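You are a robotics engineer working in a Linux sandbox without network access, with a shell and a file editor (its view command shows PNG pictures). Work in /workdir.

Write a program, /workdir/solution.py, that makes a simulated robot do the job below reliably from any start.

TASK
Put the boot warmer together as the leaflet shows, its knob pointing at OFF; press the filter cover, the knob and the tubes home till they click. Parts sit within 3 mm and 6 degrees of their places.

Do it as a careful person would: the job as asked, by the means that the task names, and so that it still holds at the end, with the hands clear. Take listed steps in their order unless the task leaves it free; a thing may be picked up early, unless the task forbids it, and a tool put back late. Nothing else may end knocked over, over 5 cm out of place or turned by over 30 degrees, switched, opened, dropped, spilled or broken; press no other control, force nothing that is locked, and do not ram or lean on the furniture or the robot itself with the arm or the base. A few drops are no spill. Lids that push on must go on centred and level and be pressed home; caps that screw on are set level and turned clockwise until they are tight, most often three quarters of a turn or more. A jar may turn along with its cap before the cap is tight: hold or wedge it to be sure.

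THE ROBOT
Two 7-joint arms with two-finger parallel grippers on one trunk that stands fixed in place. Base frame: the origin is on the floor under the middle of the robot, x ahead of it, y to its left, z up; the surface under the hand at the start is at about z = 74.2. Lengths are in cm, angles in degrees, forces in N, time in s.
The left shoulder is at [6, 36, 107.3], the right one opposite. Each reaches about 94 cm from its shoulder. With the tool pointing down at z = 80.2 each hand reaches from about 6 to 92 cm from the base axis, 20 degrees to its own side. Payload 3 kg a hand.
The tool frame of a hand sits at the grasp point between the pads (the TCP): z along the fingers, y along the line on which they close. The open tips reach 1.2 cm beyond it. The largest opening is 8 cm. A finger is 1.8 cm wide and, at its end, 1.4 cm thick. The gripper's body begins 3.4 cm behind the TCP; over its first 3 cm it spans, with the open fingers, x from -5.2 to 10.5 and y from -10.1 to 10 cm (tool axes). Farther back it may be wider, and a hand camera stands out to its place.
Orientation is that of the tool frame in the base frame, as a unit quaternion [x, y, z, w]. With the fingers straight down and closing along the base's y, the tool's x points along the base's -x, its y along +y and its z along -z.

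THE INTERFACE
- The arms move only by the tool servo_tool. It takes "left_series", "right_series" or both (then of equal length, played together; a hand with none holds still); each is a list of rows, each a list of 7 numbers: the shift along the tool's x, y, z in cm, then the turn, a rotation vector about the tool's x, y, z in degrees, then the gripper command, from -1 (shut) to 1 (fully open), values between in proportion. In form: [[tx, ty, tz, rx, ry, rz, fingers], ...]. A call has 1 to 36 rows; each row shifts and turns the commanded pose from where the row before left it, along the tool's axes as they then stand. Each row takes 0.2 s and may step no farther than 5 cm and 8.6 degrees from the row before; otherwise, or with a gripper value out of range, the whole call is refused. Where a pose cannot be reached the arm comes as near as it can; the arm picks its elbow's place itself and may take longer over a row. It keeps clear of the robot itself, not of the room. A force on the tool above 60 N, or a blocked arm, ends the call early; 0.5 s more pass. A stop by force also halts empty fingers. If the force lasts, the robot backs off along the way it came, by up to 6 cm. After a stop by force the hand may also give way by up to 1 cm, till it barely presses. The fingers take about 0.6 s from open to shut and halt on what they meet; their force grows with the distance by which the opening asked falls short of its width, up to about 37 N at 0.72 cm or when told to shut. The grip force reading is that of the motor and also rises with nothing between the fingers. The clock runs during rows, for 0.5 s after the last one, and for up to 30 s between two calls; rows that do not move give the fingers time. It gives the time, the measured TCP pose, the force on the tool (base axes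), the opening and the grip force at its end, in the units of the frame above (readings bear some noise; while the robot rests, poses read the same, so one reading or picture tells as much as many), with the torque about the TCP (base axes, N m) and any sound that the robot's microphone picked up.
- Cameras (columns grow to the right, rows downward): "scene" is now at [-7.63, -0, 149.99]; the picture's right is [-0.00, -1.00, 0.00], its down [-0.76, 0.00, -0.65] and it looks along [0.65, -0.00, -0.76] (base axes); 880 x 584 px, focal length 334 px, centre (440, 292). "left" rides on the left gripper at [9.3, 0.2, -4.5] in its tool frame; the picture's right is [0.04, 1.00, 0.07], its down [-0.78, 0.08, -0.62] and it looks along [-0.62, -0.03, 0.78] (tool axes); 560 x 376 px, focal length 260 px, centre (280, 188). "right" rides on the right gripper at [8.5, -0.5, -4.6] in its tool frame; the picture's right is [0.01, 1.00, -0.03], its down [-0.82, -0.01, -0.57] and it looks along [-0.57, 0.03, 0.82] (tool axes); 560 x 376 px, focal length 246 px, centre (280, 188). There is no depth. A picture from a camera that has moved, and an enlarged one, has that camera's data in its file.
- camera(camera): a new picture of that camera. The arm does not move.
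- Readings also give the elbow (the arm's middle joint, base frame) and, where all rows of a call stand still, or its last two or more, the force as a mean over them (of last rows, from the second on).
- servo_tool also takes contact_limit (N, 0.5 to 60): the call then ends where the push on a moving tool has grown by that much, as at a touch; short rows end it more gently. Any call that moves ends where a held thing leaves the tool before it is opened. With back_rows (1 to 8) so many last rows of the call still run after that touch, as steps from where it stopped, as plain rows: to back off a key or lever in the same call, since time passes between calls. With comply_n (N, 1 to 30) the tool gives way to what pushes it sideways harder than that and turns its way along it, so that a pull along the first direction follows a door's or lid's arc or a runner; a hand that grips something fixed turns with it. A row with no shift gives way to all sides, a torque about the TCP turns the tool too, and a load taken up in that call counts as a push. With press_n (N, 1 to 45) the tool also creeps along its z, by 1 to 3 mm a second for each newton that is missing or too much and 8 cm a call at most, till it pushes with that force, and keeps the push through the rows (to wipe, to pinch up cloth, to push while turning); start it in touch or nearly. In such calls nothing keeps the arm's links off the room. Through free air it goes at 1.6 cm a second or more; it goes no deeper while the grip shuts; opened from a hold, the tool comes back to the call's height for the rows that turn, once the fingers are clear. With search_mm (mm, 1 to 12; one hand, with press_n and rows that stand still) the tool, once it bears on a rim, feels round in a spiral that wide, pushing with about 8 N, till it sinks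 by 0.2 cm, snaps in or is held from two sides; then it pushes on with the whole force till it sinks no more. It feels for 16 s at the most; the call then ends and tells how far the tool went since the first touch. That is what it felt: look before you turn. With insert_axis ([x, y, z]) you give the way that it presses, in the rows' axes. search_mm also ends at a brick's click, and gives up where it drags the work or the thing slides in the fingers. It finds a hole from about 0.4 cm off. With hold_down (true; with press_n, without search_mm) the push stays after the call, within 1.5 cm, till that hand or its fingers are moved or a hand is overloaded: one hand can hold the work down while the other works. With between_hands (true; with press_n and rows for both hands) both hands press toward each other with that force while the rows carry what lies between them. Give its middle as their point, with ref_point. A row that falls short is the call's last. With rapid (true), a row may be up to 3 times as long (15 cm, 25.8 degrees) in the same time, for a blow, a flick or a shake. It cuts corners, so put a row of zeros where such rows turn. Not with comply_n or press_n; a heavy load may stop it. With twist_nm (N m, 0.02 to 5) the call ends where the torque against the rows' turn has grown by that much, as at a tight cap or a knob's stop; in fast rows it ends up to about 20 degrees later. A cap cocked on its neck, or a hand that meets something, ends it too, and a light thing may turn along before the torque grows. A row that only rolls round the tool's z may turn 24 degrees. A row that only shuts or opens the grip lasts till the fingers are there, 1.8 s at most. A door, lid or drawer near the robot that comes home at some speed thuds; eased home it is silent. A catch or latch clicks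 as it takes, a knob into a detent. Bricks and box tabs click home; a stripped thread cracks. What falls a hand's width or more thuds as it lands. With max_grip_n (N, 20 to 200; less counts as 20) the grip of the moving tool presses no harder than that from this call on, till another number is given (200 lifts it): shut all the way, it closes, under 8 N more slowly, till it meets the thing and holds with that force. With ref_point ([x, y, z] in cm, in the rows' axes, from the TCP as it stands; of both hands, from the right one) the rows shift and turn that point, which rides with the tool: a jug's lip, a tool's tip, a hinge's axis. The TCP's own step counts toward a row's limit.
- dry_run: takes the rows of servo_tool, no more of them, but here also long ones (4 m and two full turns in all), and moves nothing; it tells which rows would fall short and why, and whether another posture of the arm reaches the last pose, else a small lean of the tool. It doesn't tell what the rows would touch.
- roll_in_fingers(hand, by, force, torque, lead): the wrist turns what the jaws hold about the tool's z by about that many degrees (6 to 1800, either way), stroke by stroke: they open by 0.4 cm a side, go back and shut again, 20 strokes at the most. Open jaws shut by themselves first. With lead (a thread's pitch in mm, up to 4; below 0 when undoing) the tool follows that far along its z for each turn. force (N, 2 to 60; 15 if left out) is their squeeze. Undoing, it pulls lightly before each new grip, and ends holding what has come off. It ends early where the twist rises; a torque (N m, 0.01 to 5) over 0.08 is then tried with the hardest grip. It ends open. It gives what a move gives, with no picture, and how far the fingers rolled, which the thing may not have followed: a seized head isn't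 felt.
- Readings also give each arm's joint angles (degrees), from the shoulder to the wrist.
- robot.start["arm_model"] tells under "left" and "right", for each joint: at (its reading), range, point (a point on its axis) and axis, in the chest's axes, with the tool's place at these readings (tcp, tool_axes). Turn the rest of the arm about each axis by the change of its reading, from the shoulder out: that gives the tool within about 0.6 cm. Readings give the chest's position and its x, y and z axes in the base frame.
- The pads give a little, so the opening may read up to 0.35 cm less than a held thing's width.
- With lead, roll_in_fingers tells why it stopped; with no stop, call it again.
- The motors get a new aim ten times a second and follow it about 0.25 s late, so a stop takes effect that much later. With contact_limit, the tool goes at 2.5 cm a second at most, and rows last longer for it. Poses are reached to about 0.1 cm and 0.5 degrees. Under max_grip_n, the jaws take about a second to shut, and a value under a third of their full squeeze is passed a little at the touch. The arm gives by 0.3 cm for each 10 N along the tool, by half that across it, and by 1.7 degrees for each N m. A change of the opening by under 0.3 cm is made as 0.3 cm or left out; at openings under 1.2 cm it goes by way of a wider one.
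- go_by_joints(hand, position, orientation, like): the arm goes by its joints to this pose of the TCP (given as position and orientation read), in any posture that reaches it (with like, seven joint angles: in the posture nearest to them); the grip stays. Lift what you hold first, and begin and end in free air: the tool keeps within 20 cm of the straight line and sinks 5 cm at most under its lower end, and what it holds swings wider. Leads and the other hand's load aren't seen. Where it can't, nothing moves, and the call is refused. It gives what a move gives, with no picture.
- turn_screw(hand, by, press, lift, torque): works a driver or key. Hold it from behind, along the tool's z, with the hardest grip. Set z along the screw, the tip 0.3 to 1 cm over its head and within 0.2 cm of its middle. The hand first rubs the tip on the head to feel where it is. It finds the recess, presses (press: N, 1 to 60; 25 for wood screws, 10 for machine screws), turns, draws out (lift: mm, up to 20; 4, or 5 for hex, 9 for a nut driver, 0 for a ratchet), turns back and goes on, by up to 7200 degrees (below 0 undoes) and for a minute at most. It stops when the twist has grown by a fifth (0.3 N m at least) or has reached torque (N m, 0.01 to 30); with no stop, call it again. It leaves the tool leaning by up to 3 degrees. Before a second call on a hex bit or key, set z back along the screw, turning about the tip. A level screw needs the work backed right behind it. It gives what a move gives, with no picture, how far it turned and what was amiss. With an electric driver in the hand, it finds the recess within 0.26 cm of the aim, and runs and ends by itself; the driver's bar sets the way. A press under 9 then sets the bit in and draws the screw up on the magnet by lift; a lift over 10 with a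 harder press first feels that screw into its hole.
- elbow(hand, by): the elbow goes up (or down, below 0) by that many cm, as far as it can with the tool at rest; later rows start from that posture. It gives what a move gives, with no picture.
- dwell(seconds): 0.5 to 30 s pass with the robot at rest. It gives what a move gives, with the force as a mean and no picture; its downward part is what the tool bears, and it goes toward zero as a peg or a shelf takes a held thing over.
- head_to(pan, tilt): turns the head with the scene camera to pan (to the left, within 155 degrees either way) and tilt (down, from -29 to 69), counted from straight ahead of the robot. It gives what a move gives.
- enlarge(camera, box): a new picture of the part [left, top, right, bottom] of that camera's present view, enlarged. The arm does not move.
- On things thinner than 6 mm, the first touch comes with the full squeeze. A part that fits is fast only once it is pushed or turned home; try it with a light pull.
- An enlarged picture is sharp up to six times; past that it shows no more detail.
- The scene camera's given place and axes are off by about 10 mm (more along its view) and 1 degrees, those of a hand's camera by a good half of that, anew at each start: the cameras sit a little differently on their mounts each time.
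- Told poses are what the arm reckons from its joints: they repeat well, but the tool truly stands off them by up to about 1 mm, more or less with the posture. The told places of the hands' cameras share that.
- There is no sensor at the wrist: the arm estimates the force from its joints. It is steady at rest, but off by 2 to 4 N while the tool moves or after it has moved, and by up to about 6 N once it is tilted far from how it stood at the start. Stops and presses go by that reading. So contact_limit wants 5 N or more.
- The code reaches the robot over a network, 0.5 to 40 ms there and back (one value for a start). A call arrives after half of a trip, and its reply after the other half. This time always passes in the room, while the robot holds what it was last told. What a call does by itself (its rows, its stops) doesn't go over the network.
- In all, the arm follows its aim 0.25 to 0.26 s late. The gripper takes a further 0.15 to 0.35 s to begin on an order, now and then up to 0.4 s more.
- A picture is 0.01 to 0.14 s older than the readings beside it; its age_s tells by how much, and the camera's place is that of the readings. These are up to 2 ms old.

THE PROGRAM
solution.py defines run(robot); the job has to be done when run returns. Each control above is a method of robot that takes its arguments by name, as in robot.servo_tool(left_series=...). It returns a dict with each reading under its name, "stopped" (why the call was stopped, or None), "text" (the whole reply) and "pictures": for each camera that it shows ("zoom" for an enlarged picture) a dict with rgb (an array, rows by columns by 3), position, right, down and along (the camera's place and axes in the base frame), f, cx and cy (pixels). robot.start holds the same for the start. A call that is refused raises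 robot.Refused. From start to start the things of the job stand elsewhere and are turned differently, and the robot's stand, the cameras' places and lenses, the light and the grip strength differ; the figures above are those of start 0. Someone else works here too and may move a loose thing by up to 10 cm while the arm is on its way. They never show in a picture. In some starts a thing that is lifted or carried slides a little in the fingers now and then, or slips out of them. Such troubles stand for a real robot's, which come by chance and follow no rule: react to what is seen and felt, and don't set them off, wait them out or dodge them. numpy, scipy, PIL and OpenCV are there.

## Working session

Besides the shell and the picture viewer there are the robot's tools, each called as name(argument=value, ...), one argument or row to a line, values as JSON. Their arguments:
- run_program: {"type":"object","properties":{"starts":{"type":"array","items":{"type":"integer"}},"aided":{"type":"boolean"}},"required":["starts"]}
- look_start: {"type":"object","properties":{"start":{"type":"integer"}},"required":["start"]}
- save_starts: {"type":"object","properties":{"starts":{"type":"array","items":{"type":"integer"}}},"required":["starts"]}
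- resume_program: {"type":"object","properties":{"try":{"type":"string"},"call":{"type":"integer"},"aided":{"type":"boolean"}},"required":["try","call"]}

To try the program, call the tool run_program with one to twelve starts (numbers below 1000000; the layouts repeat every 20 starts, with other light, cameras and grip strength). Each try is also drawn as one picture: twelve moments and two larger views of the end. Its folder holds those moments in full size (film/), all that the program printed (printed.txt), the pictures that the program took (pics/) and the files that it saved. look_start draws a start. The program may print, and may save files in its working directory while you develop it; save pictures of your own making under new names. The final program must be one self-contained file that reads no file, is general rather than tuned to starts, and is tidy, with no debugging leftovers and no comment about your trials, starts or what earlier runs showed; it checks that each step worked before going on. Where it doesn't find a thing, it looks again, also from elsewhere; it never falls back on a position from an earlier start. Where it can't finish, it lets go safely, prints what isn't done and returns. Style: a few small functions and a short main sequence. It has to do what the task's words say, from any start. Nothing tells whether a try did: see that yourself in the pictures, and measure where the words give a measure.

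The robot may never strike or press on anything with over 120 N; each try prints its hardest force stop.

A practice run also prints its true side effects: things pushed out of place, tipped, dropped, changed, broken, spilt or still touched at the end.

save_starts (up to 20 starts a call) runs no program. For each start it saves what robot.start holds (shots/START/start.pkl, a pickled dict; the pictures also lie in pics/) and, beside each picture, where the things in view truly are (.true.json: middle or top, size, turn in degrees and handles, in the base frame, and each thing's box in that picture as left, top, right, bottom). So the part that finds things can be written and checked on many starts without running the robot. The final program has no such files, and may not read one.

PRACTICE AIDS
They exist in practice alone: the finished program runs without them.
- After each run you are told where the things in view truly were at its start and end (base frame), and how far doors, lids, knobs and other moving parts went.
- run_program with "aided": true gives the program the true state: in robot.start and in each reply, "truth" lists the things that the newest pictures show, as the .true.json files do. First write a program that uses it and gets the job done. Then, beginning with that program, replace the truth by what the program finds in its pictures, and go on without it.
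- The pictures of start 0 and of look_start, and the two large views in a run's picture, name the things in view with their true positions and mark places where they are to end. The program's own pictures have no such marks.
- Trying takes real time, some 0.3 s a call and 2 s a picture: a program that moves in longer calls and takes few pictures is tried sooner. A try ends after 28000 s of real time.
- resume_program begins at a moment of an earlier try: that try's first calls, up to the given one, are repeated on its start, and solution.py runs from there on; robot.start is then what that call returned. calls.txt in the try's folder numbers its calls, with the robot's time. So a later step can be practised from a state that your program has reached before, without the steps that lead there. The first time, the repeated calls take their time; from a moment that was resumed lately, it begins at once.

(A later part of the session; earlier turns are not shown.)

```bash
cd /workdir && cat src/f_kin.py src/g_robot.py src/h_bench.py
```

```text
# ---------------------------------------------------------------- arm model

class Kinematics:
    """Forward and inverse kinematics of one arm, for many postures at once."""

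    def __init__(self, model, chest):
        self.zero = np.array(model["at"])
        self.low, self.high = np.transpose(model["range"]) + [[8, 8, 8, 27, 8, 8, 10], [-8, -8, -8, -8, -8, -8, -10]]
        self.points = apply(chest, model["point"])
        self.axes = unit(np.array(model["axis"])) @ chest[:3, :3].T
        self.tool = shift(*model["tcp"])
        self.tool[:3, :3] = Rotation.from_matrix(np.transpose(model["tool_axes"])).as_matrix()
        self.tool = chest @ self.tool
        self.shoulder = self.points[0]

    def forward(self, joints):
        """The tool's pose, and a point on each joint's axis and its direction."""
        angles = np.radians(joints - self.zero)[..., None, None]
        link = np.broadcast_to(np.eye(4), joints.shape[:-1] + (4, 4))
        points, axes = [], []
        for k, (point, axis) in enumerate(zip(self.points, self.axes)):
            points.append(link[..., :3, :3] @ point + link[..., :3, 3])
            axes.append(link[..., :3, :3] @ axis)
            twist = np.zeros((4, 4))
            twist[:3, :3], twist[:3, 3] = np.cross(np.eye(3), axis), np.cross(point, axis)
            angle = angles[..., k, :, :]
            link = link @ (np.eye(4) + np.sin(angle) * twist + (1 - np.cos(angle)) * (twist @ twist))
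        return link @ self.tool, np.stack(points, -2), np.stack(axes, -2)

    def bearing(self, points):
        offset = points - self.shoulder
        return np.degrees(np.arctan2(offset[..., 1], offset[..., 0]))

    def strain(self, joints):
        """A cost that grows as joints near the ends of their ranges."""
        return 3 * np.sum(((2 * joints - self.low - self.high) / (self.high - self.low)) ** 6, axis=-1)

    def solve(self, goals, near=None):
        """Joint angles for these tool poses, elbow up or near the given ones, and which of them reach."""
        goals = np.array(goals)
        joints = np.zeros((len(goals), 7)) + ([0, 15, 0, 100, 0, 65, 0] if near is None else near)
        if near is None:
            joints[:, 0] = self.bearing(goals[:, :3, 3]) * self.axes[0, 2]
        middle = (self.low[6] + self.high[6]) / 2
        freedom = np.array([0.5, 1, 0.3, 1, 1, 1, 2])
        for round_ in range(28):
            tool, points, axes = self.forward(joints)
            twist = Rotation.from_matrix(goals[:, :3, :3] @ tool[:, :3, :3].transpose(0, 2, 1)).as_rotvec()
            error = np.c_[(goals - tool)[:, :3, 3] / 30, twist]
            if norm(error).max() < 2e-4:
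                break
            slopes = np.dstack([np.cross(axes, tool[:, None, :3, 3] - points) / 30, axes]) * freedom[:, None]
            effort = np.linalg.solve(slopes.transpose(0, 2, 1) @ slopes + 2e-3 * np.eye(6), error[..., None])
            step = np.degrees(slopes @ effort)[..., 0]
            joints += freedom * step / np.maximum(np.abs(step).max(axis=1, keepdims=True) / 20, 1)
            if near is None and round_ < 12:
                joints[:, 6] = middle + wrap(joints[:, 6] - middle)
                joints[:, :6] = np.clip(joints, self.low, self.high)[:, :6]
            else:
                joints = np.clip(joints, self.low, self.high)
        return joints, norm(error) < 3e-3


OPEN, SLACK, RELEASE = 8.0, 1.6, 0.7


def hand_bodies(opening):
    """The corners, in the tool's frame, of the two fingers and of the palm."""
    finger = [(x, opening / 2 + y, z) for x in (-1.05, 1.05) for y, z in ((0, 1.2), (1.5, 1.2), (0, -3.5), (3.6, -3.5))]
    return np.array([finger, np.multiply(finger, (1, -1, 1)), list(itertools.product((-5, 2), (-10, 10), (-3.3, -4)))])


def hand_spheres(opening):
    """Rows of x, y, z and radius in the tool's frame: spheres that cover the hand, with some room to spare."""
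    finger = [(0.45, 0.95, 0.75, 0.45), (-0.45, 0.95, 0.75, 0.45), (0, 1.1, -0.6, 1.0), (0, 1.6, -2.2, 1.2)]
    return np.array([*[(x, side * (opening / 2 + y), z, radius) for x, y, z, radius in finger for side in (-1, 1)],
                     *itertools.product((-1.1, 1.1), np.linspace(-9.3, 9.3, 12), [-4.4], [1.3]),
                     *itertools.product([0], np.linspace(-7.7, 7.7, 7), [-7.9], [3.3]),
                     *itertools.product([-4.2], (-2, 0, 2), (-5.4, -7.3), [1.5]),
                     (9, 0, -6.2, 2.5), (6.5, 0, -7.7, 1.9), (4, 0, -9, 1.9), (0, -6.3, -13, 3.3), (0, 6.3, -13, 3.3),
                     *itertools.product([0], [0], (-12.5, -15.5, -18.5, -22), [5.1])])


def arm_spheres(kinematics, joints, on_tool):
    """The middles, for each posture, and the radii of spheres that cover the forearm and what rides on the tool."""
    tool, points, axes = kinematics.forward(joints)
    elbow, wrist, inward = points[:, 3], points[:, 5], axes[:, 5] * -np.sign(kinematics.shoulder[1])
    forearm = [wrist, wrist + 8 * inward, *[wrist + share * (elbow - wrist) for share in (0.2, 0.4, 0.6)]]
    carried = on_tool[:, :3] @ tool[:, :3, :3].transpose(0, 2, 1) + tool[:, None, :3, 3]
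    return np.hstack([carried, np.stack(forearm, 1)]), np.r_[on_tool[:, 3], 6.5, 6.5, 8, 8, 8]


# ---------------------------------------------------------------- the robot

class Trouble(Exception):
    """A step did not work; looking again and trying anew may help."""


def attempt(step, *arguments, **options):
    """Do a step; tell whether it went through, and print why if it did not."""
    try:
        step(*arguments, **options)
    except Trouble as trouble:
        print(f"Setback: {trouble}.")
        return False
    return True


class Link:
    """The connection to the robot, with its latest readings and a count of the clicks heard."""

    def __init__(self, robot):
        self.robot, self.readings, self.clicks = robot, dict(robot.start), 0

    def call(self, control, **arguments):
        try:
            reply = getattr(self.robot, control)(**arguments)
        except self.robot.Refused as why:
            raise Trouble(f"{control} was refused: {why}") from why
        self.readings.update(reply)
        self.clicks += bool(re.search("heard:.*(snap|click)", reply["text"]))
        return reply


class Camera:
    """The scene camera, or the one that rides on an arm."""

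    def __init__(self, link, name, arm=None):
        self.link, self.name, self.arm = link, name, arm
        self.whole = View(link.call("camera", camera=name)["pictures"][name])
        self.mount = inverse(self.carrier()) @ self.whole.pose
        self.correction, self.table_tone = np.eye(4), 0

    def carrier(self):
        return self.arm.pose if self.arm else np.eye(4)

    def picture(self, points):
        """A picture, enlarged as far as these points stay in it."""
        size = self.whole.size
        pixels = np.clip(self.whole.at(self.carrier() @ self.mount @ self.correction).project(points), 0, size)
        half = size * max(np.max(np.ptp(pixels, axis=0) / size), 1 / 6) / 2
        middle = np.clip((pixels.min(axis=0) + pixels.max(axis=0)) / 2, half, size - half)
        box = [int(round(value)) for value in np.r_[middle - half, middle + half]]
        return self.link.call("enlarge", camera=self.name, box=box)["pictures"]["zoom"]

    def look(self, points):
        view = View(self.picture(points), self.correction, self.table_tone)
        return view.past(apply(self.arm.pose, hand_bodies(self.arm.width))) if self.arm else view


class Arm:
    """One arm with its gripper and camera. `load` is the part that it holds, `hold` that part's pose in the tool's frame."""

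    def __init__(self, link, hand):
        self.link, self.hand = link, hand
        chest = shift(*link.readings["chest position"])
        chest[:3, :3] = np.transpose(link.readings["chest axes"])
        self.kinematics = Kinematics(link.readings["arm_model"][hand], chest)
        side = np.sign(self.kinematics.shoulder[1])
        self.parking = shift(*self.kinematics.shoulder + [30, 16 * side, 7]) @ pointing_down(20 * side)
        self.opening, self.load, self.hold = OPEN, None, None
        self.camera = Camera(link, hand, self)

    @property
    def pose(self):
        pose = shift(*self.link.readings[f"{self.hand}_position"])
        pose[:3, :3] = Rotation.from_quat(self.link.readings[f"{self.hand}_orientation"]).as_matrix()
        return pose

    @property
    def joints(self):
        return np.array(self.link.readings[f"{self.hand}_joint angles"])

    @property
    def width(self):
        return self.link.readings[f"{self.hand}_grip_width"]

    @property
    def force(self):
        return norm(self.link.readings[f"{self.hand}_ft_force"])

    def servo(self, steps, **options):
        """Play these rows with the present opening; tell why they were stopped, if they were."""
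        rows = [[*map(float, step), 2 * float(self.opening) / OPEN - 1] for step in steps]
        for first in range(0, len(rows), 36):
            series = {f"{self.hand}_series": rows[first:first + 36]}
            stopped = self.link.call("servo_tool", **series, **options)["stopped"]
            if self.load and ("left the tool" in (stopped or "") or self.width < 1):
                part, self.load = self.load, None
                self.grip(self.opening)
                self.load = part if self.width > self.opening + 1 else None
                raise Trouble(f"the {part.kind.name} slipped")
            if stopped:
                return stopped
        return None

    def follow(self, poses, step=3.5, **options):
        steps = []
        for start, end in zip([self.pose, *poses], poses):
            twist = turn_between(start, end)
            count = int(max(distance(start, end) / step, norm(twist) / 8)) + 1
            way = (place_of(end) - place_of(start)) / count
            steps += [np.r_[way @ (start @ turn(*twist * k / count))[:3, :3], twist / count] for k in range(count)]
        return self.servo(steps, **options)

    def is_at(self, goal, within):
        return distance(self.pose, goal) < within and norm(turn_between(self.pose, goal)) < 6 * within

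    def move(self, goal):
        """Go straight to the goal, and put right what is left of the way unless something holds the hand back."""
        for _ in range(3):
            if self.is_at(goal, 0.25) or self.follow([goal], step=1.5) or self.force > 12:
                break
        if not self.is_at(goal, 0.4):
            raise Trouble(f"the {self.hand} arm did not get to its goal")

    def feel(self, goal, step=0.3, force=6):
        """Go slowly toward the goal; tell whether a touch ended the move."""
        return bool(self.follow([goal], step, contact_limit=force))

    def press(self, force, **options):
        """Push straight down."""
        self.servo(np.zeros((12, 6)), press_n=force, insert_axis=(-self.pose[2, :3]).tolist(), **options)

    def grip(self, opening, rows=2, **options):
        self.opening = min(opening, OPEN)
        self.servo(np.zeros((rows, 6)), **options)

    def let_go(self):
        self.load = None
        self.grip(self.width + RELEASE)

    def go_by_joints(self, joints):
        goal = self.kinematics.forward(joints)[0]
        self.link.call("go_by_joints", hand=self.hand, position=place_of(goal).tolist(), like=joints.tolist(),
                       orientation=Rotation.from_matrix(goal[:3, :3]).as_quat().tolist())


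# ---------------------------------------------------------------- what stands on the table

class Body(namedtuple("Body", "pose half round")):
    """A box or an upright cylinder to keep clear of."""

    def gaps(self, points):
        local = np.abs((points - place_of(self.pose)) @ self.pose[:3, :3])
        if self.round:
            local[..., 0], local[..., 1] = np.hypot(local[..., 0], local[..., 1]), -np.inf
        return norm(np.maximum(local - self.half, 0)) + np.minimum((local - self.half).max(axis=-1), 0)

    def grown(self, margin):
        return self._replace(half=self.half + margin)

    @property
    def corners(self):
        return apply(self.pose, list(itertools.product(*[(-half, half) for half in self.half])))


class Thing:
    """The base or a part. A fitted part has a seat; a loose one is stale if it has to be looked for anew."""

    def __init__(self, kind, pose, seat=None):
        self.kind, self.pose, self.seat = kind, pose, seat
        self.stale, self.clicked, self.presses, self.checked = False, False, 0, False

    @property
    def upright(self):
        return abs(self.pose[2, 2]) > 0.7

    @property
    def overturned(self):
        """Whether it is a flat part with a top, and lies on its side or its head."""
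        return self.kind.flat and self.kind.name != "felt" and tilt_of(self.pose) > 45

    @property
    def buckles(self):
        """Whether it would buckle in a firm grip from above."""
        return self.kind.name == "felt" and self.upright

    @property
    def face_up(self):
        return self.pose @ turn(x=180 * (self.pose[2, 2] < 0))

    @property
    def body(self):
        return Body(self.pose, self.kind.size / 2, self.kind.round)

    @property
    def corners(self):
        return apply(self.pose, self.kind.corners)

    @property
    def foot(self):
        return np.r_[place_of(self.pose)[:2], self.corners[:, 2].min()]


class Bench:
    """The robot's arms and cameras, and all that is known of the table."""

    def __init__(self, robot):
        self.link = Link(robot)
        self.arms = [Arm(self.link, hand) for hand in HANDS]
        self.scene = Camera(self.link, "scene")
        self.kinds, self.base, self.parts = {}, None, []
        self.leaflets, self.clutter, self.footing = [], [], None
        self.refuted, self.doubts, self.setbacks = [], [], 0

    def set_base(self, pose, scale):
        self.kinds = {name: Kind(name, scale) for name in SOLIDS}
        self.base, self.parts = Thing(self.kinds["base"], pose), []

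    def base_motion(self, view, rough=np.eye(4), spread=ON_TABLE):
        """The support for the base in this view, and the motion that it has made, which is about the rough one."""
        view = view.past(apply(rough, part.corners) for part in self.fitted)
        score, pose = settled(self.base.kind, rough @ self.base.pose, view, spread)
        return score, pose @ inverse(self.base.pose)

    def move_base(self, motion):
        for thing in [self.base] + self.fitted:
            thing.pose = motion @ thing.pose

    def on_base(self, spot, height):
        return self.base.pose @ shift(*np.r_[spot, height] * self.base.kind.scale - self.base.kind.middle)

    def seat_pose(self, seat):
        return self.on_base(seat.spot, seat.floor) @ shift(*self.kinds[seat.name].middle)

    def slide(self, seat):
        """How far above its seat a part is let go: pinched felt would buckle on the frame, and a tube stops the palm."""
        depth = (seat.rim - seat.floor) * self.base.kind.scale
        return depth - {"felt": -0.5, "cup": 4.4}.get(seat.name, depth)

    def depth(self, seat):
        """How far below the seat's rim the hand takes the part."""
        return (seat.rim - seat.floor) * self.base.kind.scale - self.slide(seat)

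    def carrier(self, seat):
        """The fitted tube or the base on which the seat is."""
        return next((part for part in self.fitted if part.seat[:2] == ("tube", seat.spot) and part.seat != seat), self.base)

    def supposing(self, gone=None, *added, filled=()):
        """The bench as it would be without one part, with these others, and with these seats filled."""
        bench = copy.copy(self)
        bench.parts = [part for part in self.parts if part is not gone]
        bench.parts += [Thing(self.kinds[seat.name], self.seat_pose(seat), seat)
                        for seat in self.open_seats() if seat in filled] + list(added)
        return bench

    @property
    def centre(self):
        """The point of the table under the base."""
        return place_of(self.on_base((0, 0), 0))

    @property
    def fitted(self):
        return [part for part in self.parts if part.seat]

    def loose(self, *names):
        return [part for part in self.parts if not part.seat and (part.kind.name in names or not names)]

    def is_on_table(self, part):
        return bool(part.foot[2] < self.centre[2] + 0.5)

    def open_seats(self):
        return [seat for seat in SEATS if all(part.seat != seat for part in self.parts)]

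    def next_seats(self):
        """The open seats of the leaflet's next step."""
        return [seat for seat in self.open_seats() if seat.name == self.open_seats()[0].name]

    def progress(self):
        return sum(part.checked for part in self.fitted)

    def missing(self, name):
        held = [arm.load for arm in self.arms if arm.load]
        return sum(seat.name == name for seat in SEATS) - sum(part.kind.name == name for part in self.parts + held)

    def base_bodies(self):
        scale = self.base.kind.scale
        return [Body(self.on_base((0, 0), DECK / 2), np.r_[self.base.kind.size[:2], DECK * scale] / 2, False),
                *[Body(self.on_base(socket, DECK), np.array([2.08, 2.08, SOCKET_TOP - DECK]) * scale, True)
                  for socket in SOCKETS]]

    def bodies(self, *left_out):
        """The things on the table whose shape is known."""
        return self.base_bodies() + self.leaflets + [part.body for part in self.parts if part not in left_out]

    def obstacles(self, *left_out):
        table = Body(shift(*self.centre - 5 * UP), np.array([200, 200, 5]), False)
        return [table, *self.clutter, *self.bodies(*left_out)]

    def note_footing(self):
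        """Note the places that are known to be on the table: where the kit stands, and in front of the leaflets."""
        points = [thing.corners for thing in [self.base] + self.parts]
        for leaflet in self.leaflets:
            foot = leaflet.corners[[0, 2]]
            points += [foot, foot.mean(axis=0) - 25 * leaflet.pose[:3, 0]]
        self.footing = cv2.convexHull(np.float32(np.vstack(points)[:, :2]))

    def has_footing(self, point, margin):
        return cv2.pointPolygonTest(self.footing, tuple(map(float, point[:2])), True) > margin

    def unhidden(self, view, pose, *left_out):
        """The view without the things that stand in front of this pose."""
        eye, height = place_of(view.pose), pose[2, 3] - self.centre[2]
        things = [part for part in self.parts if part not in left_out] + self.base_bodies() * bool(height < DECK)
        nearer = [thing for thing in things
                  if norm((place_of(thing.pose) - eye)[:2]) < norm((place_of(pose) - eye)[:2]) - 0.5]
        return view.past(thing.corners for thing in nearer + self.leaflets * bool(height < 2.5))


def least_gaps(bodies, points):
    """For each point, how far it is from the nearest of these bodies."""
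    middle = points.reshape(-1, 3).mean(axis=0)
    reach = norm(points - middle).max() + 12
    return np.min([np.full(points.shape[:-1], 12.0)] + [body.gaps(points) for body in bodies if body.gaps(middle) < reach], axis=0)
```

```bash
cd /workdir && cat src/i_plan.py src/j_survey.py
```

```text
# ---------------------------------------------------------------- planning

HOVER, ALOFT = 6.5, 14
Station = namedtuple("Station", "cost arm tool joints")
Target = namedtuple("Target", "goals obstacles hover seat")
Transfer = namedtuple("Transfer", "cost part width pick target")


def robot_bodies(arm):
    """What the arm has to keep clear of on the robot: its own foot and the other arm, parked."""
    shoulder, mirror = arm.kinematics.shoulder, [1, -1, 1]
    return [Body(shift(*shoulder - 25 * UP), np.array([13, 13, 25]), True),
            Body(shift(*shoulder * mirror), np.array([15, 15, 45]), True),
            Body(shift(*place_of(arm.parking) * mirror + 15 * UP), np.array([14, 14, 19]), True)]


def clearances(arm, obstacles, joints, on_tool, offsets=(0,)):
    """For each posture and each sphere on the arm: its least gap to anything while it is shifted by these offsets."""
    middles, radii = arm_spheres(arm.kinematics, joints, on_tool)
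    return np.min([least_gaps(obstacles + robot_bodies(arm), middles + offset) for offset in offsets], axis=0) - radii


def stations(arm, obstacles, tools, opening, ways=(HOVER * UP,)):
    """For each tool pose: what it costs the arm to work there and along these ways from there, and its posture."""
    _, first, back = np.unique(np.round(tools, 2).reshape(-1, 16) + 0.0, axis=0, return_index=True, return_inverse=True)
    goals = np.array(tools)[first]
    joints, reached = arm.kinematics.solve(goals)
    for way in ways:
        reached &= arm.kinematics.solve(shift(*way) @ goals, joints)[1]
    offsets = np.vstack([subdivided([0 * way, way], step=2.5) for way in ways])
    gaps = clearances(arm, obstacles, joints, hand_spheres(opening), offsets)
    lean = np.arccos(np.clip(-goals[:, 2, 2], -1, 1))
    cost = (2 * lean + 3 * lean ** 2 + 0.3 * np.sum(np.maximum(1.5 - gaps, 0) ** 2, axis=1)
            + arm.kinematics.strain(joints) + np.where(reached & (gaps.min(axis=1) > 0.1), 0, np.inf))
    return [Station(cost[k], arm, tool, joints[k]) for tool, k in zip(tools, back.ravel())]


def workable(options):
    return sorted((option for option in options if option.cost < np.inf), key=lambda option: option.cost)


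def cheapest(options):
    return next(iter(workable(options)), None)


def heading_of(part):
    """The yaw of a lying part's axis, or of an upright part's length."""
    return yaw_of(part.pose if part.upright else part.pose @ turn(y=90))


def grasps(part, cramped):
    """The tool poses that can take the part, under the width that it has between the fingers.
    Those for a cramped place grip higher up and lean in more ways."""
    kind, axes = part.kind, part.pose[:3, :3]
    if part.buckles:
        tops = [part.face_up @ turn(z=yaw) @ shift(0.35, 0, kind.middle[2] + 0.3) for yaw in (0, 180)]
        return {kind.size[1]: [top @ pointing_down(0, pitch) for top in tops for pitch in np.arange(-30, 31, 7.5)]}
    height, middle = kind.half_extent(axes[2]), shift(*place_of(part.pose)) @ turn(z=heading_of(part))
    tips = max(0.35 - height, height - 3.7) if part.upright else max(height * kind.flat - 4, -1.1)
    tips += cramped * (0.8 if kind.name == "cover" else 0.5)
    yaws = range(0, 360, 15 if kind.round and part.upright else 90)
    rolls = (-14, -7, 0, 7, 14) if cramped and not (kind.flat or part.upright) else (0,)
    found = {}
    for yaw, pitch, roll in itertools.product(yaws, np.arange(-30, 46, 7.5 if cramped else 15), rolls):
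        frame = middle @ turn(z=yaw) @ turn(x=roll)
        width, lengthwise = 2 * kind.half_extent(frame[:3, 1] @ axes), round(frame[:3, 0] @ axes[:, 2])
        level = tips + (np.abs(turn(y=pitch)[2, :3]) @ [0.9, 0, 1.2] if part.upright else 1.2)
        to_end = axes[:, 2] * lengthwise * max(kind.middle[2] - 2.2, 0)
        ends = [0] if part.upright or not to_end.any() else [np.sign(pitch)] if abs(pitch) > 15 else [-1, 0, 1]
        if width < OPEN - 1:
            found.setdefault(round(width, 1), []).extend(
                shift(*end * to_end) @ frame @ shift(z=level) @ pointing_down(0, pitch) for end in ends)
    return found


def picks(bench, part, tiers=(False, True)):
    """The part's widths, each with stations from which one arm can take it across that width."""
    for cramped, arm in itertools.product(tiers, bench.arms):
        for width, tools in grasps(part, cramped).items():
            if found := workable(stations(arm, bench.obstacles(part), tools, min(width + SLACK, OPEN))):
                yield width, found


def seat_target(bench, seat):
    goals = raised(bench.seat_pose(seat), bench.slide(seat)) @ bench.kinds[seat.name].symmetries()
    beneath = [part for part in bench.fitted if part.seat.spot == seat.spot]
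    return Target(goals, bench.obstacles(*beneath), bench.depth(seat) + 4.5, seat)


def table_target(bench, part, height=0):
    goals = raised(part.pose, height) @ part.kind.symmetries(pointer_counts=tilt_of(part.pose) < 10)
    return Target(goals, bench.obstacles(), HOVER, None)


def placings(arm, holds, width, target):
    """For each way to hold a part, the best station that brings it to the target, or None."""
    tools = target.goals @ inverse(np.array(holds))[:, None]
    owners, columns = np.nonzero(tools[..., 2, 2] < 0.1)
    if not len(owners):
        return [None] * len(holds)
    found = stations(arm, target.obstacles, tools[owners, columns], width + RELEASE, (target.hover * UP,))
    return [cheapest(found[k] for k in np.flatnonzero(owners == owner)) for owner in range(len(holds))]


def transfer(bench, part, targets):
    """The best way to bring the part to one of the targets, or None. After setbacks, other ways get a chance."""
    options, chance = [], np.random.default_rng(bench.setbacks)
    for cramped in (False, True):
        for (width, found), target in itertools.product(picks(bench, part, [cramped]), targets):
            ends = placings(found[0].arm, [inverse(pick.tool) @ part.pose for pick in found], width, target)
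            extras = 5 * cramped + 5 * max(bench.setbacks - 1, 0) * chance.random(len(found))
            options += [Transfer(pick.cost + end.cost + extra, part, width, pick, target)
                        for pick, end, extra in zip(found, ends, extras) if end]
        if options and cheapest(options).cost < 12:
            break
    return cheapest(options)


def route(arm, obstacles, joints):
    """The postures along the lowest way to these joint angles that keeps clear of the obstacles."""
    on_tool = hand_spheres(arm.width)
    if arm.load:
        on_tool = np.vstack([on_tool, np.insert(apply(arm.hold, arm.load.kind.inner_points), 3, 0.5, axis=1)])
    lifted = []
    for end in (arm.joints, joints):
        pose = arm.kinematics.forward(end)[0]
        back = unit((arm.kinematics.shoulder - place_of(pose)) * [1, 1, 0])
        lifts = [shift(*up * UP + inward * back) @ pose for up, inward in ((6, 0), (13, 0), (22, 0), (14, 9), (28, 14))]
        lifted.append([end, *arm.kinematics.solve(lifts, end)[0]])
    options = []
    for i, j in sorted(itertools.product(range(6), repeat=2), key=sum):
        path = subdivided([arm.joints, lifted[0][i], lifted[1][j], joints], [2, 2, 1.5, 1.5, 1, 1, 1], 6)
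        gaps = clearances(arm, obstacles, path, on_tool).min(axis=1)
        gone = np.cumsum(np.r_[0, norm(np.diff(path, axis=0))])
        wanted = np.minimum(np.minimum(gaps[0] + 0.05 * gone, gaps[-1] + 0.05 * (gone[-1] - gone)) - 0.3, 3)
        options.append(((gaps - wanted).min(), path))
        if options[-1][0] > 0:
            break
    return best_of(options)[1]


def travel(station, obstacles, height=0):
    """Bring the arm to the station, or to this height above it, in a posture in which it can work there."""
    arm, goal = station.arm, raised(station.tool, height)
    (joints, joints_aloft), _ = arm.kinematics.solve([goal, raised(goal, ALOFT)], station.joints)
    path = route(arm, obstacles, joints)
    if arm.follow([*arm.kinematics.forward(path[1:-1])[0], goal]):
        raise Trouble(f"the {arm.hand} arm was stopped on its way")
    working, reached = arm.kinematics.solve([station.tool], arm.joints)
    if not (arm.is_at(goal, 3) and reached[0] and clearances(arm, obstacles, working, np.zeros((0, 4))).min() > -1):
        arm.follow([raised(arm.pose, ALOFT)])
        arm.go_by_joints(joints_aloft)
    arm.move(goal)


def park(arm, obstacles):
    """Take the arm up and aside, out of the scene camera's view, elbow and all."""
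    if not arm.is_at(arm.parking, 1):
        (joints,), _ = arm.kinematics.solve([arm.parking])
        travel(Station(0, arm, arm.parking, joints), obstacles)
        if np.abs(arm.joints - joints).max() > 30:
            attempt(arm.go_by_joints, joints)


def go_to(bench, station, height=0, opening=None, obstacles=None):
    """Park the other arm, set the fingers and travel to the station."""
    obstacles = obstacles or bench.obstacles()
    for arm in bench.arms:
        if arm is not station.arm:
            park(arm, obstacles)
    if opening:
        station.arm.opening = min(opening, OPEN)
    travel(station, obstacles, height)


def viewpoints(arm, obstacles, point, ranges, asides=(0,)):
    """The stations from which the arm's camera has the point at these ranges, so far aside in its picture."""
    tools = []
    for yaw, pitch, away, aside in itertools.product(range(0, 360, 30), (-25, 0, 35), ranges, asides):
        sight = apply(arm.camera.mount, away * unit(np.array([aside, -0.1, 1])))
        tools.append(shift(*point) @ pointing_down(yaw, pitch) @ shift(*-sight))
    return workable(stations(arm, obstacles, tools, OPEN, ways=(-2 * UP,)))


# ---------------------------------------------------------------- looking round

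WORK_RADIUS, TALLEST_PART, FINGERTIPS = 45, 17, 1.2
TRUNK = Body(np.eye(4), np.array([19, 25, 150]), False)


def ball(centre, radius):
    return centre + radius * unit(np.array(list(itertools.product((-1, 0, 1), repeat=3))))


def slab(point, height):
    """A body that covers the whole table up to this height above the point."""
    return Body(shift(*point), np.array([200, 200, height]), False)


def work_area(centre):
    return square(centre + [0, 5, 0], WORK_RADIUS, 5) * [0.7, 1, 1] + centre * [0.3, 0, 0]


def see_leaflets(bench, view):
    """Note the leaflets as boards that lean back from their foot lines."""
    bench.leaflets = []
    view = view.past(thing.corners for thing in [bench.base] + bench.parts)
    while len(bench.leaflets) < 3 and (ends := foot_line(view, bench.centre)) is not None:
        x, y, _ = ends[1] - ends[0]
        foot = shift(*ends.mean(axis=0)) @ turn(z=np.degrees(np.arctan2(-x, y)))
        half = np.array([12, max(np.hypot(x, y) / 2 + 1, 20), 15.5])
        bench.leaflets.append(Body(foot @ turn(y=18) @ shift(half[0], 0, half[2]), half, False))
        view = view.past([bench.leaflets[-1].grown(2).corners])


def see_clutter(bench, view):
    view = view.past(thing.corners for thing in [bench.base] + bench.parts + bench.leaflets)
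    bench.clutter = [Body(shift(*middle), np.array([radius, radius, 2 + radius]), True)
                     for middle, radius in clutter_discs(view, bench.centre)]


def finds(bench, kind, rests, settle, view, centre, radius):
    """Such parts, resting like this at the centre's height, where nothing else takes up the room, with their scores."""
    taken = bench.bodies() + [leaflet.grown([0, 20, 0]) for leaflet in bench.leaflets] + [TRUNK]
    view = kind.clearest(view)
    unexplained = view.past(part.corners for part in bench.loose())
    rough = guesses(kind, rests[kind.name], view, centre, radius, taken)
    for pose in likeliest(kind, rough, 24 if kind.name == "tube" else 10):
        clear_view = bench.unhidden(unexplained, pose)
        score, pose = settle(kind, pose, clear_view)
        score *= min(1, share_shown(kind, pose, clear_view) / (0.6 if rests is RESTS else 1))
        score *= 0.8 ** sum(other.kind is kind and distance(other.pose, pose) < 2 for other in bench.refuted)
        if kind.name == "tube":
            score *= np.interp(share_bluer(kind, pose, clear_view), (0.45, 0.75), (0.7, 1))
        borne = centre[2] < bench.centre[2] + 1 or bench.base.body.grown(10 * UP).gaps(place_of(pose)) < 0
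        if borne and np.percentile(least_gaps(bench.bodies(), apply(pose, kind.inner_points)), 20) > 0:
            yield score, Thing(kind, pose)


def add_parts(bench, view, centre, radius, leaning=False):
    """Search the view for the parts that are not accounted for: the easiest to see and the usual rests first."""
    tiers = [(RESTS, settled), (ODD_RESTS, settled)] + leaning * [(RESTS, askew), (ODD_RESTS, askew)]
    for tier, name in itertools.product(tiers, ("cover", "cup", "nozzle", "knob", "tube", "felt")):
        while bench.missing(name):
            score, part = best_of(finds(bench, bench.kinds[name], *tier, view, centre, radius))
            if score < ENOUGH[name]:
                break
            bench.parts.append(part)


def still_there(bench, part, view):
    kind, view = part.kind, bench.unhidden(part.kind.clearest(view), part.pose, part)
    return (share_shown(kind, part.pose, view) < 0.6
            or support(kind, refined(kind, part.pose, view, reaches=(0.4, 0.3, 0.2)), view) > LIKELY)


def bring_camera(bench, point, merit):
    """Bring the camera of a free hand to where it has the point in view and its pose has the most merit.
    Tell which camera that is, or None."""
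    obstacles = bench.obstacles() + [slab(bench.centre, TALLEST_PART)]
    station = cheapest(option._replace(cost=option.cost - merit(option.tool @ arm.camera.mount))
                       for arm in bench.arms if not arm.load for option in viewpoints(arm, obstacles, point, (34, 45)))
    if station:
        go_to(bench, station, obstacles=obstacles)
    return station and station.arm.camera


def seen_in_seat(bench, seat, camera):
    """The support for a part in or on this seat, its pose, and the share of the seat that this camera sees."""
    kind, goal = bench.kinds[seat.name], bench.seat_pose(seat)
    hiding = {"tube": bench.base_bodies()[1:], "cup": [bench.carrier(seat)]}.get(seat.name, [])
    view = camera.look(Thing(kind, goal).body.grown(3).corners)
    view = bench.unhidden(view, goal).past(thing.corners for thing in hiding)
    score, pose = best_of(settled(kind, raised(goal, height), view, FROM_AFAR) for height in (0, 0.7, 1.5, 2.3))
    return score, pose, share_shown(kind, goal, view)


def sighted(bench, seat):
    """The support for a part in or on this seat, and its pose. A hand looks too if the scene camera's view is blocked."""
    def clear_sight(camera_pose):
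        others = [part.body for part in bench.parts if not part.seat or part.seat.spot != seat.spot]
        return 3 * min(least_gaps(others, np.linspace(point, place_of(camera_pose), 20)[2:]).min(), 5) + 5 * camera_pose[2, 2]

    point, found = place_of(bench.seat_pose(seat)), seen_in_seat(bench, seat, bench.scene)
    score, _, shown = found
    if shown < (0.5 if score < SURE else 0.2) and (camera := bring_camera(bench, point, clear_sight)):
        found = seen_in_seat(bench, seat, camera)
        park(camera.arm, bench.obstacles())
    return found[:2]


def track_base(bench, view):
    """Follow the base, in case it has been moved."""
    score, motion = bench.base_motion(view)
    if score < 0.75:
        rough = followed([bench.base] + bench.fitted, view, 13, range(-40, 41, 5))
        score, motion = best_of([(score, motion), bench.base_motion(view, rough)])
    if score < SURE:
        raise Trouble("the base is not to be seen")
    if norm(apply(motion, bench.base.corners) - bench.base.corners).max() > 0.15:
        bench.move_base(motion)
        bench.move_base(bench.base_motion(bench.scene.look(bench.base.corners))[1])


def look_round(bench):
    """Clear the scene camera's view and bring what is known of the table up to date."""
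    for arm in bench.arms:
        park(arm, bench.obstacles())
    view = bench.scene.look(work_area(bench.centre))
    track_base(bench, view)
    bench.parts = bench.fitted + [part for part in bench.loose() if not part.stale and still_there(bench, part, view)]
    for seat in bench.next_seats():
        if bench.missing(seat.name) and sighted(bench, seat)[0] > SURE:
            bench.parts.append(Thing(bench.kinds[seat.name], bench.seat_pose(seat), seat))
    if not bench.fitted:
        see_leaflets(bench, view)
    add_parts(bench, view, bench.centre, WORK_RADIUS)
    if not bench.fitted:
        see_leaflets(bench, view)
    see_clutter(bench, view)


def look_down(bench, point):
    """Search for missing parts about this point, with a hand's camera that looks down on it."""
    if camera := bring_camera(bench, point, lambda camera_pose: -30 * camera_pose[2, 2]):
        view, leaning = camera.look(ball(point, 22)), bench.setbacks > 1
        if point[2] > bench.centre[2] + 1:
            for height in (DECK, SOCKET_TOP):
                add_parts(bench, view, place_of(bench.on_base((0, 0), height)), 12, leaning)
        add_parts(bench, view, np.r_[point[:2], bench.centre[2]], 33, leaning)


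def look_from_above(bench, *names):
    """Search on the base and round it for such parts as the scene camera does not show."""
    for offset in (UP * DECK * bench.base.kind.scale, (8, 16, 0), (8, -16, 0), (-15, 22, 0), (-15, -22, 0), (5, 40, 0)):
        if any(map(bench.missing, names)):
            look_down(bench, bench.centre + offset)


def base_views(bench, arm, count=5):
    """Pictures of the base that the arm's camera takes from stations as unlike each other as can be."""
    middle, outline = place_of(bench.base.pose), bench.base.body.grown([3, 3, 0]).corners
    obstacles = [slab(bench.centre, TALLEST_PART), *[leaflet.grown(4) for leaflet in bench.leaflets]]
    options = viewpoints(arm, obstacles, middle, (27, 38, 52), (-0.55, 0, 0.55))
    options = options[:max(20, len(options) * 2 // 3)]
    traits = np.array([np.r_[option.tool[:3, 0], option.tool[:3, 2], apply(inverse(option.tool), middle) / 25] for option in options])
    chosen = [0]
    while len(chosen) < count:
        chosen.append(norm(traits[:, None] - traits[chosen]).min(axis=1).argmax())
    pictures = []
    for station in sorted((options[k] for k in chosen), key=lambda option: option.joints[6]):
        if attempt(go_to, bench, station, obstacles=obstacles):
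            pictures.append(arm.camera.picture(outline))
    if len(pictures) < 3:
        raise Trouble(f"the {arm.hand} camera got too few views of the base")
    park(arm, obstacles)
    table = square(bench.centre, 20, 1)
    arm.camera.table_tone = np.median([View(picture).past([outline]).tone_at(table) for picture in pictures], axis=0)
    return [View(picture, table_tone=arm.camera.table_tone) for picture in pictures]


def calibrate(bench, pose, views, deck_height=None):
    """Settle the base's pose in these views, the kit's size and the cameras' corrections."""
    base = bench.base.kind
    middle_height = deck_height and deck_height - DECK * base.scale + base.middle[2]
    score, pose, scale, corrections = calibration(base, pose, views, middle_height)
    if score < LIKELY:
        raise Trouble("the pictures of the base do not agree")
    bench.set_base(pose, scale)
    for camera in [bench.scene] + [arm.camera for arm in bench.arms]:
        camera.correction = corrections[camera.name]


def touched_deck_height(bench):
    """The height of the base's top by a light touch, or None if no hand got there or the base was moved meanwhile."""
    spot = bench.on_base((0, 1), DECK)
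    tools = [raised(spot, FINGERTIPS + 0.5) @ pointing_down(yaw) for yaw in range(0, 360, 15)]
    station = cheapest(option for arm in bench.arms for option in stations(arm, bench.obstacles(), tools, 1.3))
    if not station:
        return None
    arm = station.arm
    go_to(bench, station, HOVER, opening=1.3)
    arm.feel(raised(station.tool, 0.7), step=0.5, force=8)
    touched = arm.feel(raised(station.tool, -1.7), step=0.15)
    height = arm.pose[2, 3] - FINGERTIPS
    arm.move(raised(station.tool, HOVER))
    look_round(bench)
    unmoved = distance(spot, bench.on_base((0, 1), DECK)) < 0.5
    return height if touched and unmoved and abs(height - spot[2, 3]) < 0.8 else None


def get_bearings(bench):
    """Find the base, calibrate the cameras on it, and find the parts."""
    centre = np.array([60, 0, ROUGH_TABLE_HEIGHT])
    for arm in bench.arms:
        park(arm, [slab(centre, TALLEST_PART)])
    picture = bench.scene.picture(work_area(centre))
    bench.scene.table_tone = View(picture).tone_at(square(centre + [5, 15, 0], 20, 1))
    view = View(picture, table_tone=bench.scene.table_tone)
    score, pose, scale = find_base(view, centre, WORK_RADIUS, USUAL_SCALE * np.array([0.93, 1, 1.07]))
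    if score < LIKELY:
        raise Trouble("the base is not to be seen")
    bench.set_base(pose, scale)
    see_leaflets(bench, view)
    views = [(arm.hand, view) for arm in bench.arms for view in base_views(bench, arm)]
    views.append(("scene", View(bench.scene.picture(bench.base.corners), table_tone=bench.scene.table_tone)))
    calibrate(bench, pose, views)
    pose = bench.base.pose
    look_round(bench)
    calibrate(bench, pose, views, touched_deck_height(bench) or touched_deck_height(bench))
    look_round(bench)
    look_from_above(bench, *bench.kinds)
    look_round(bench)
    bench.note_footing()
```

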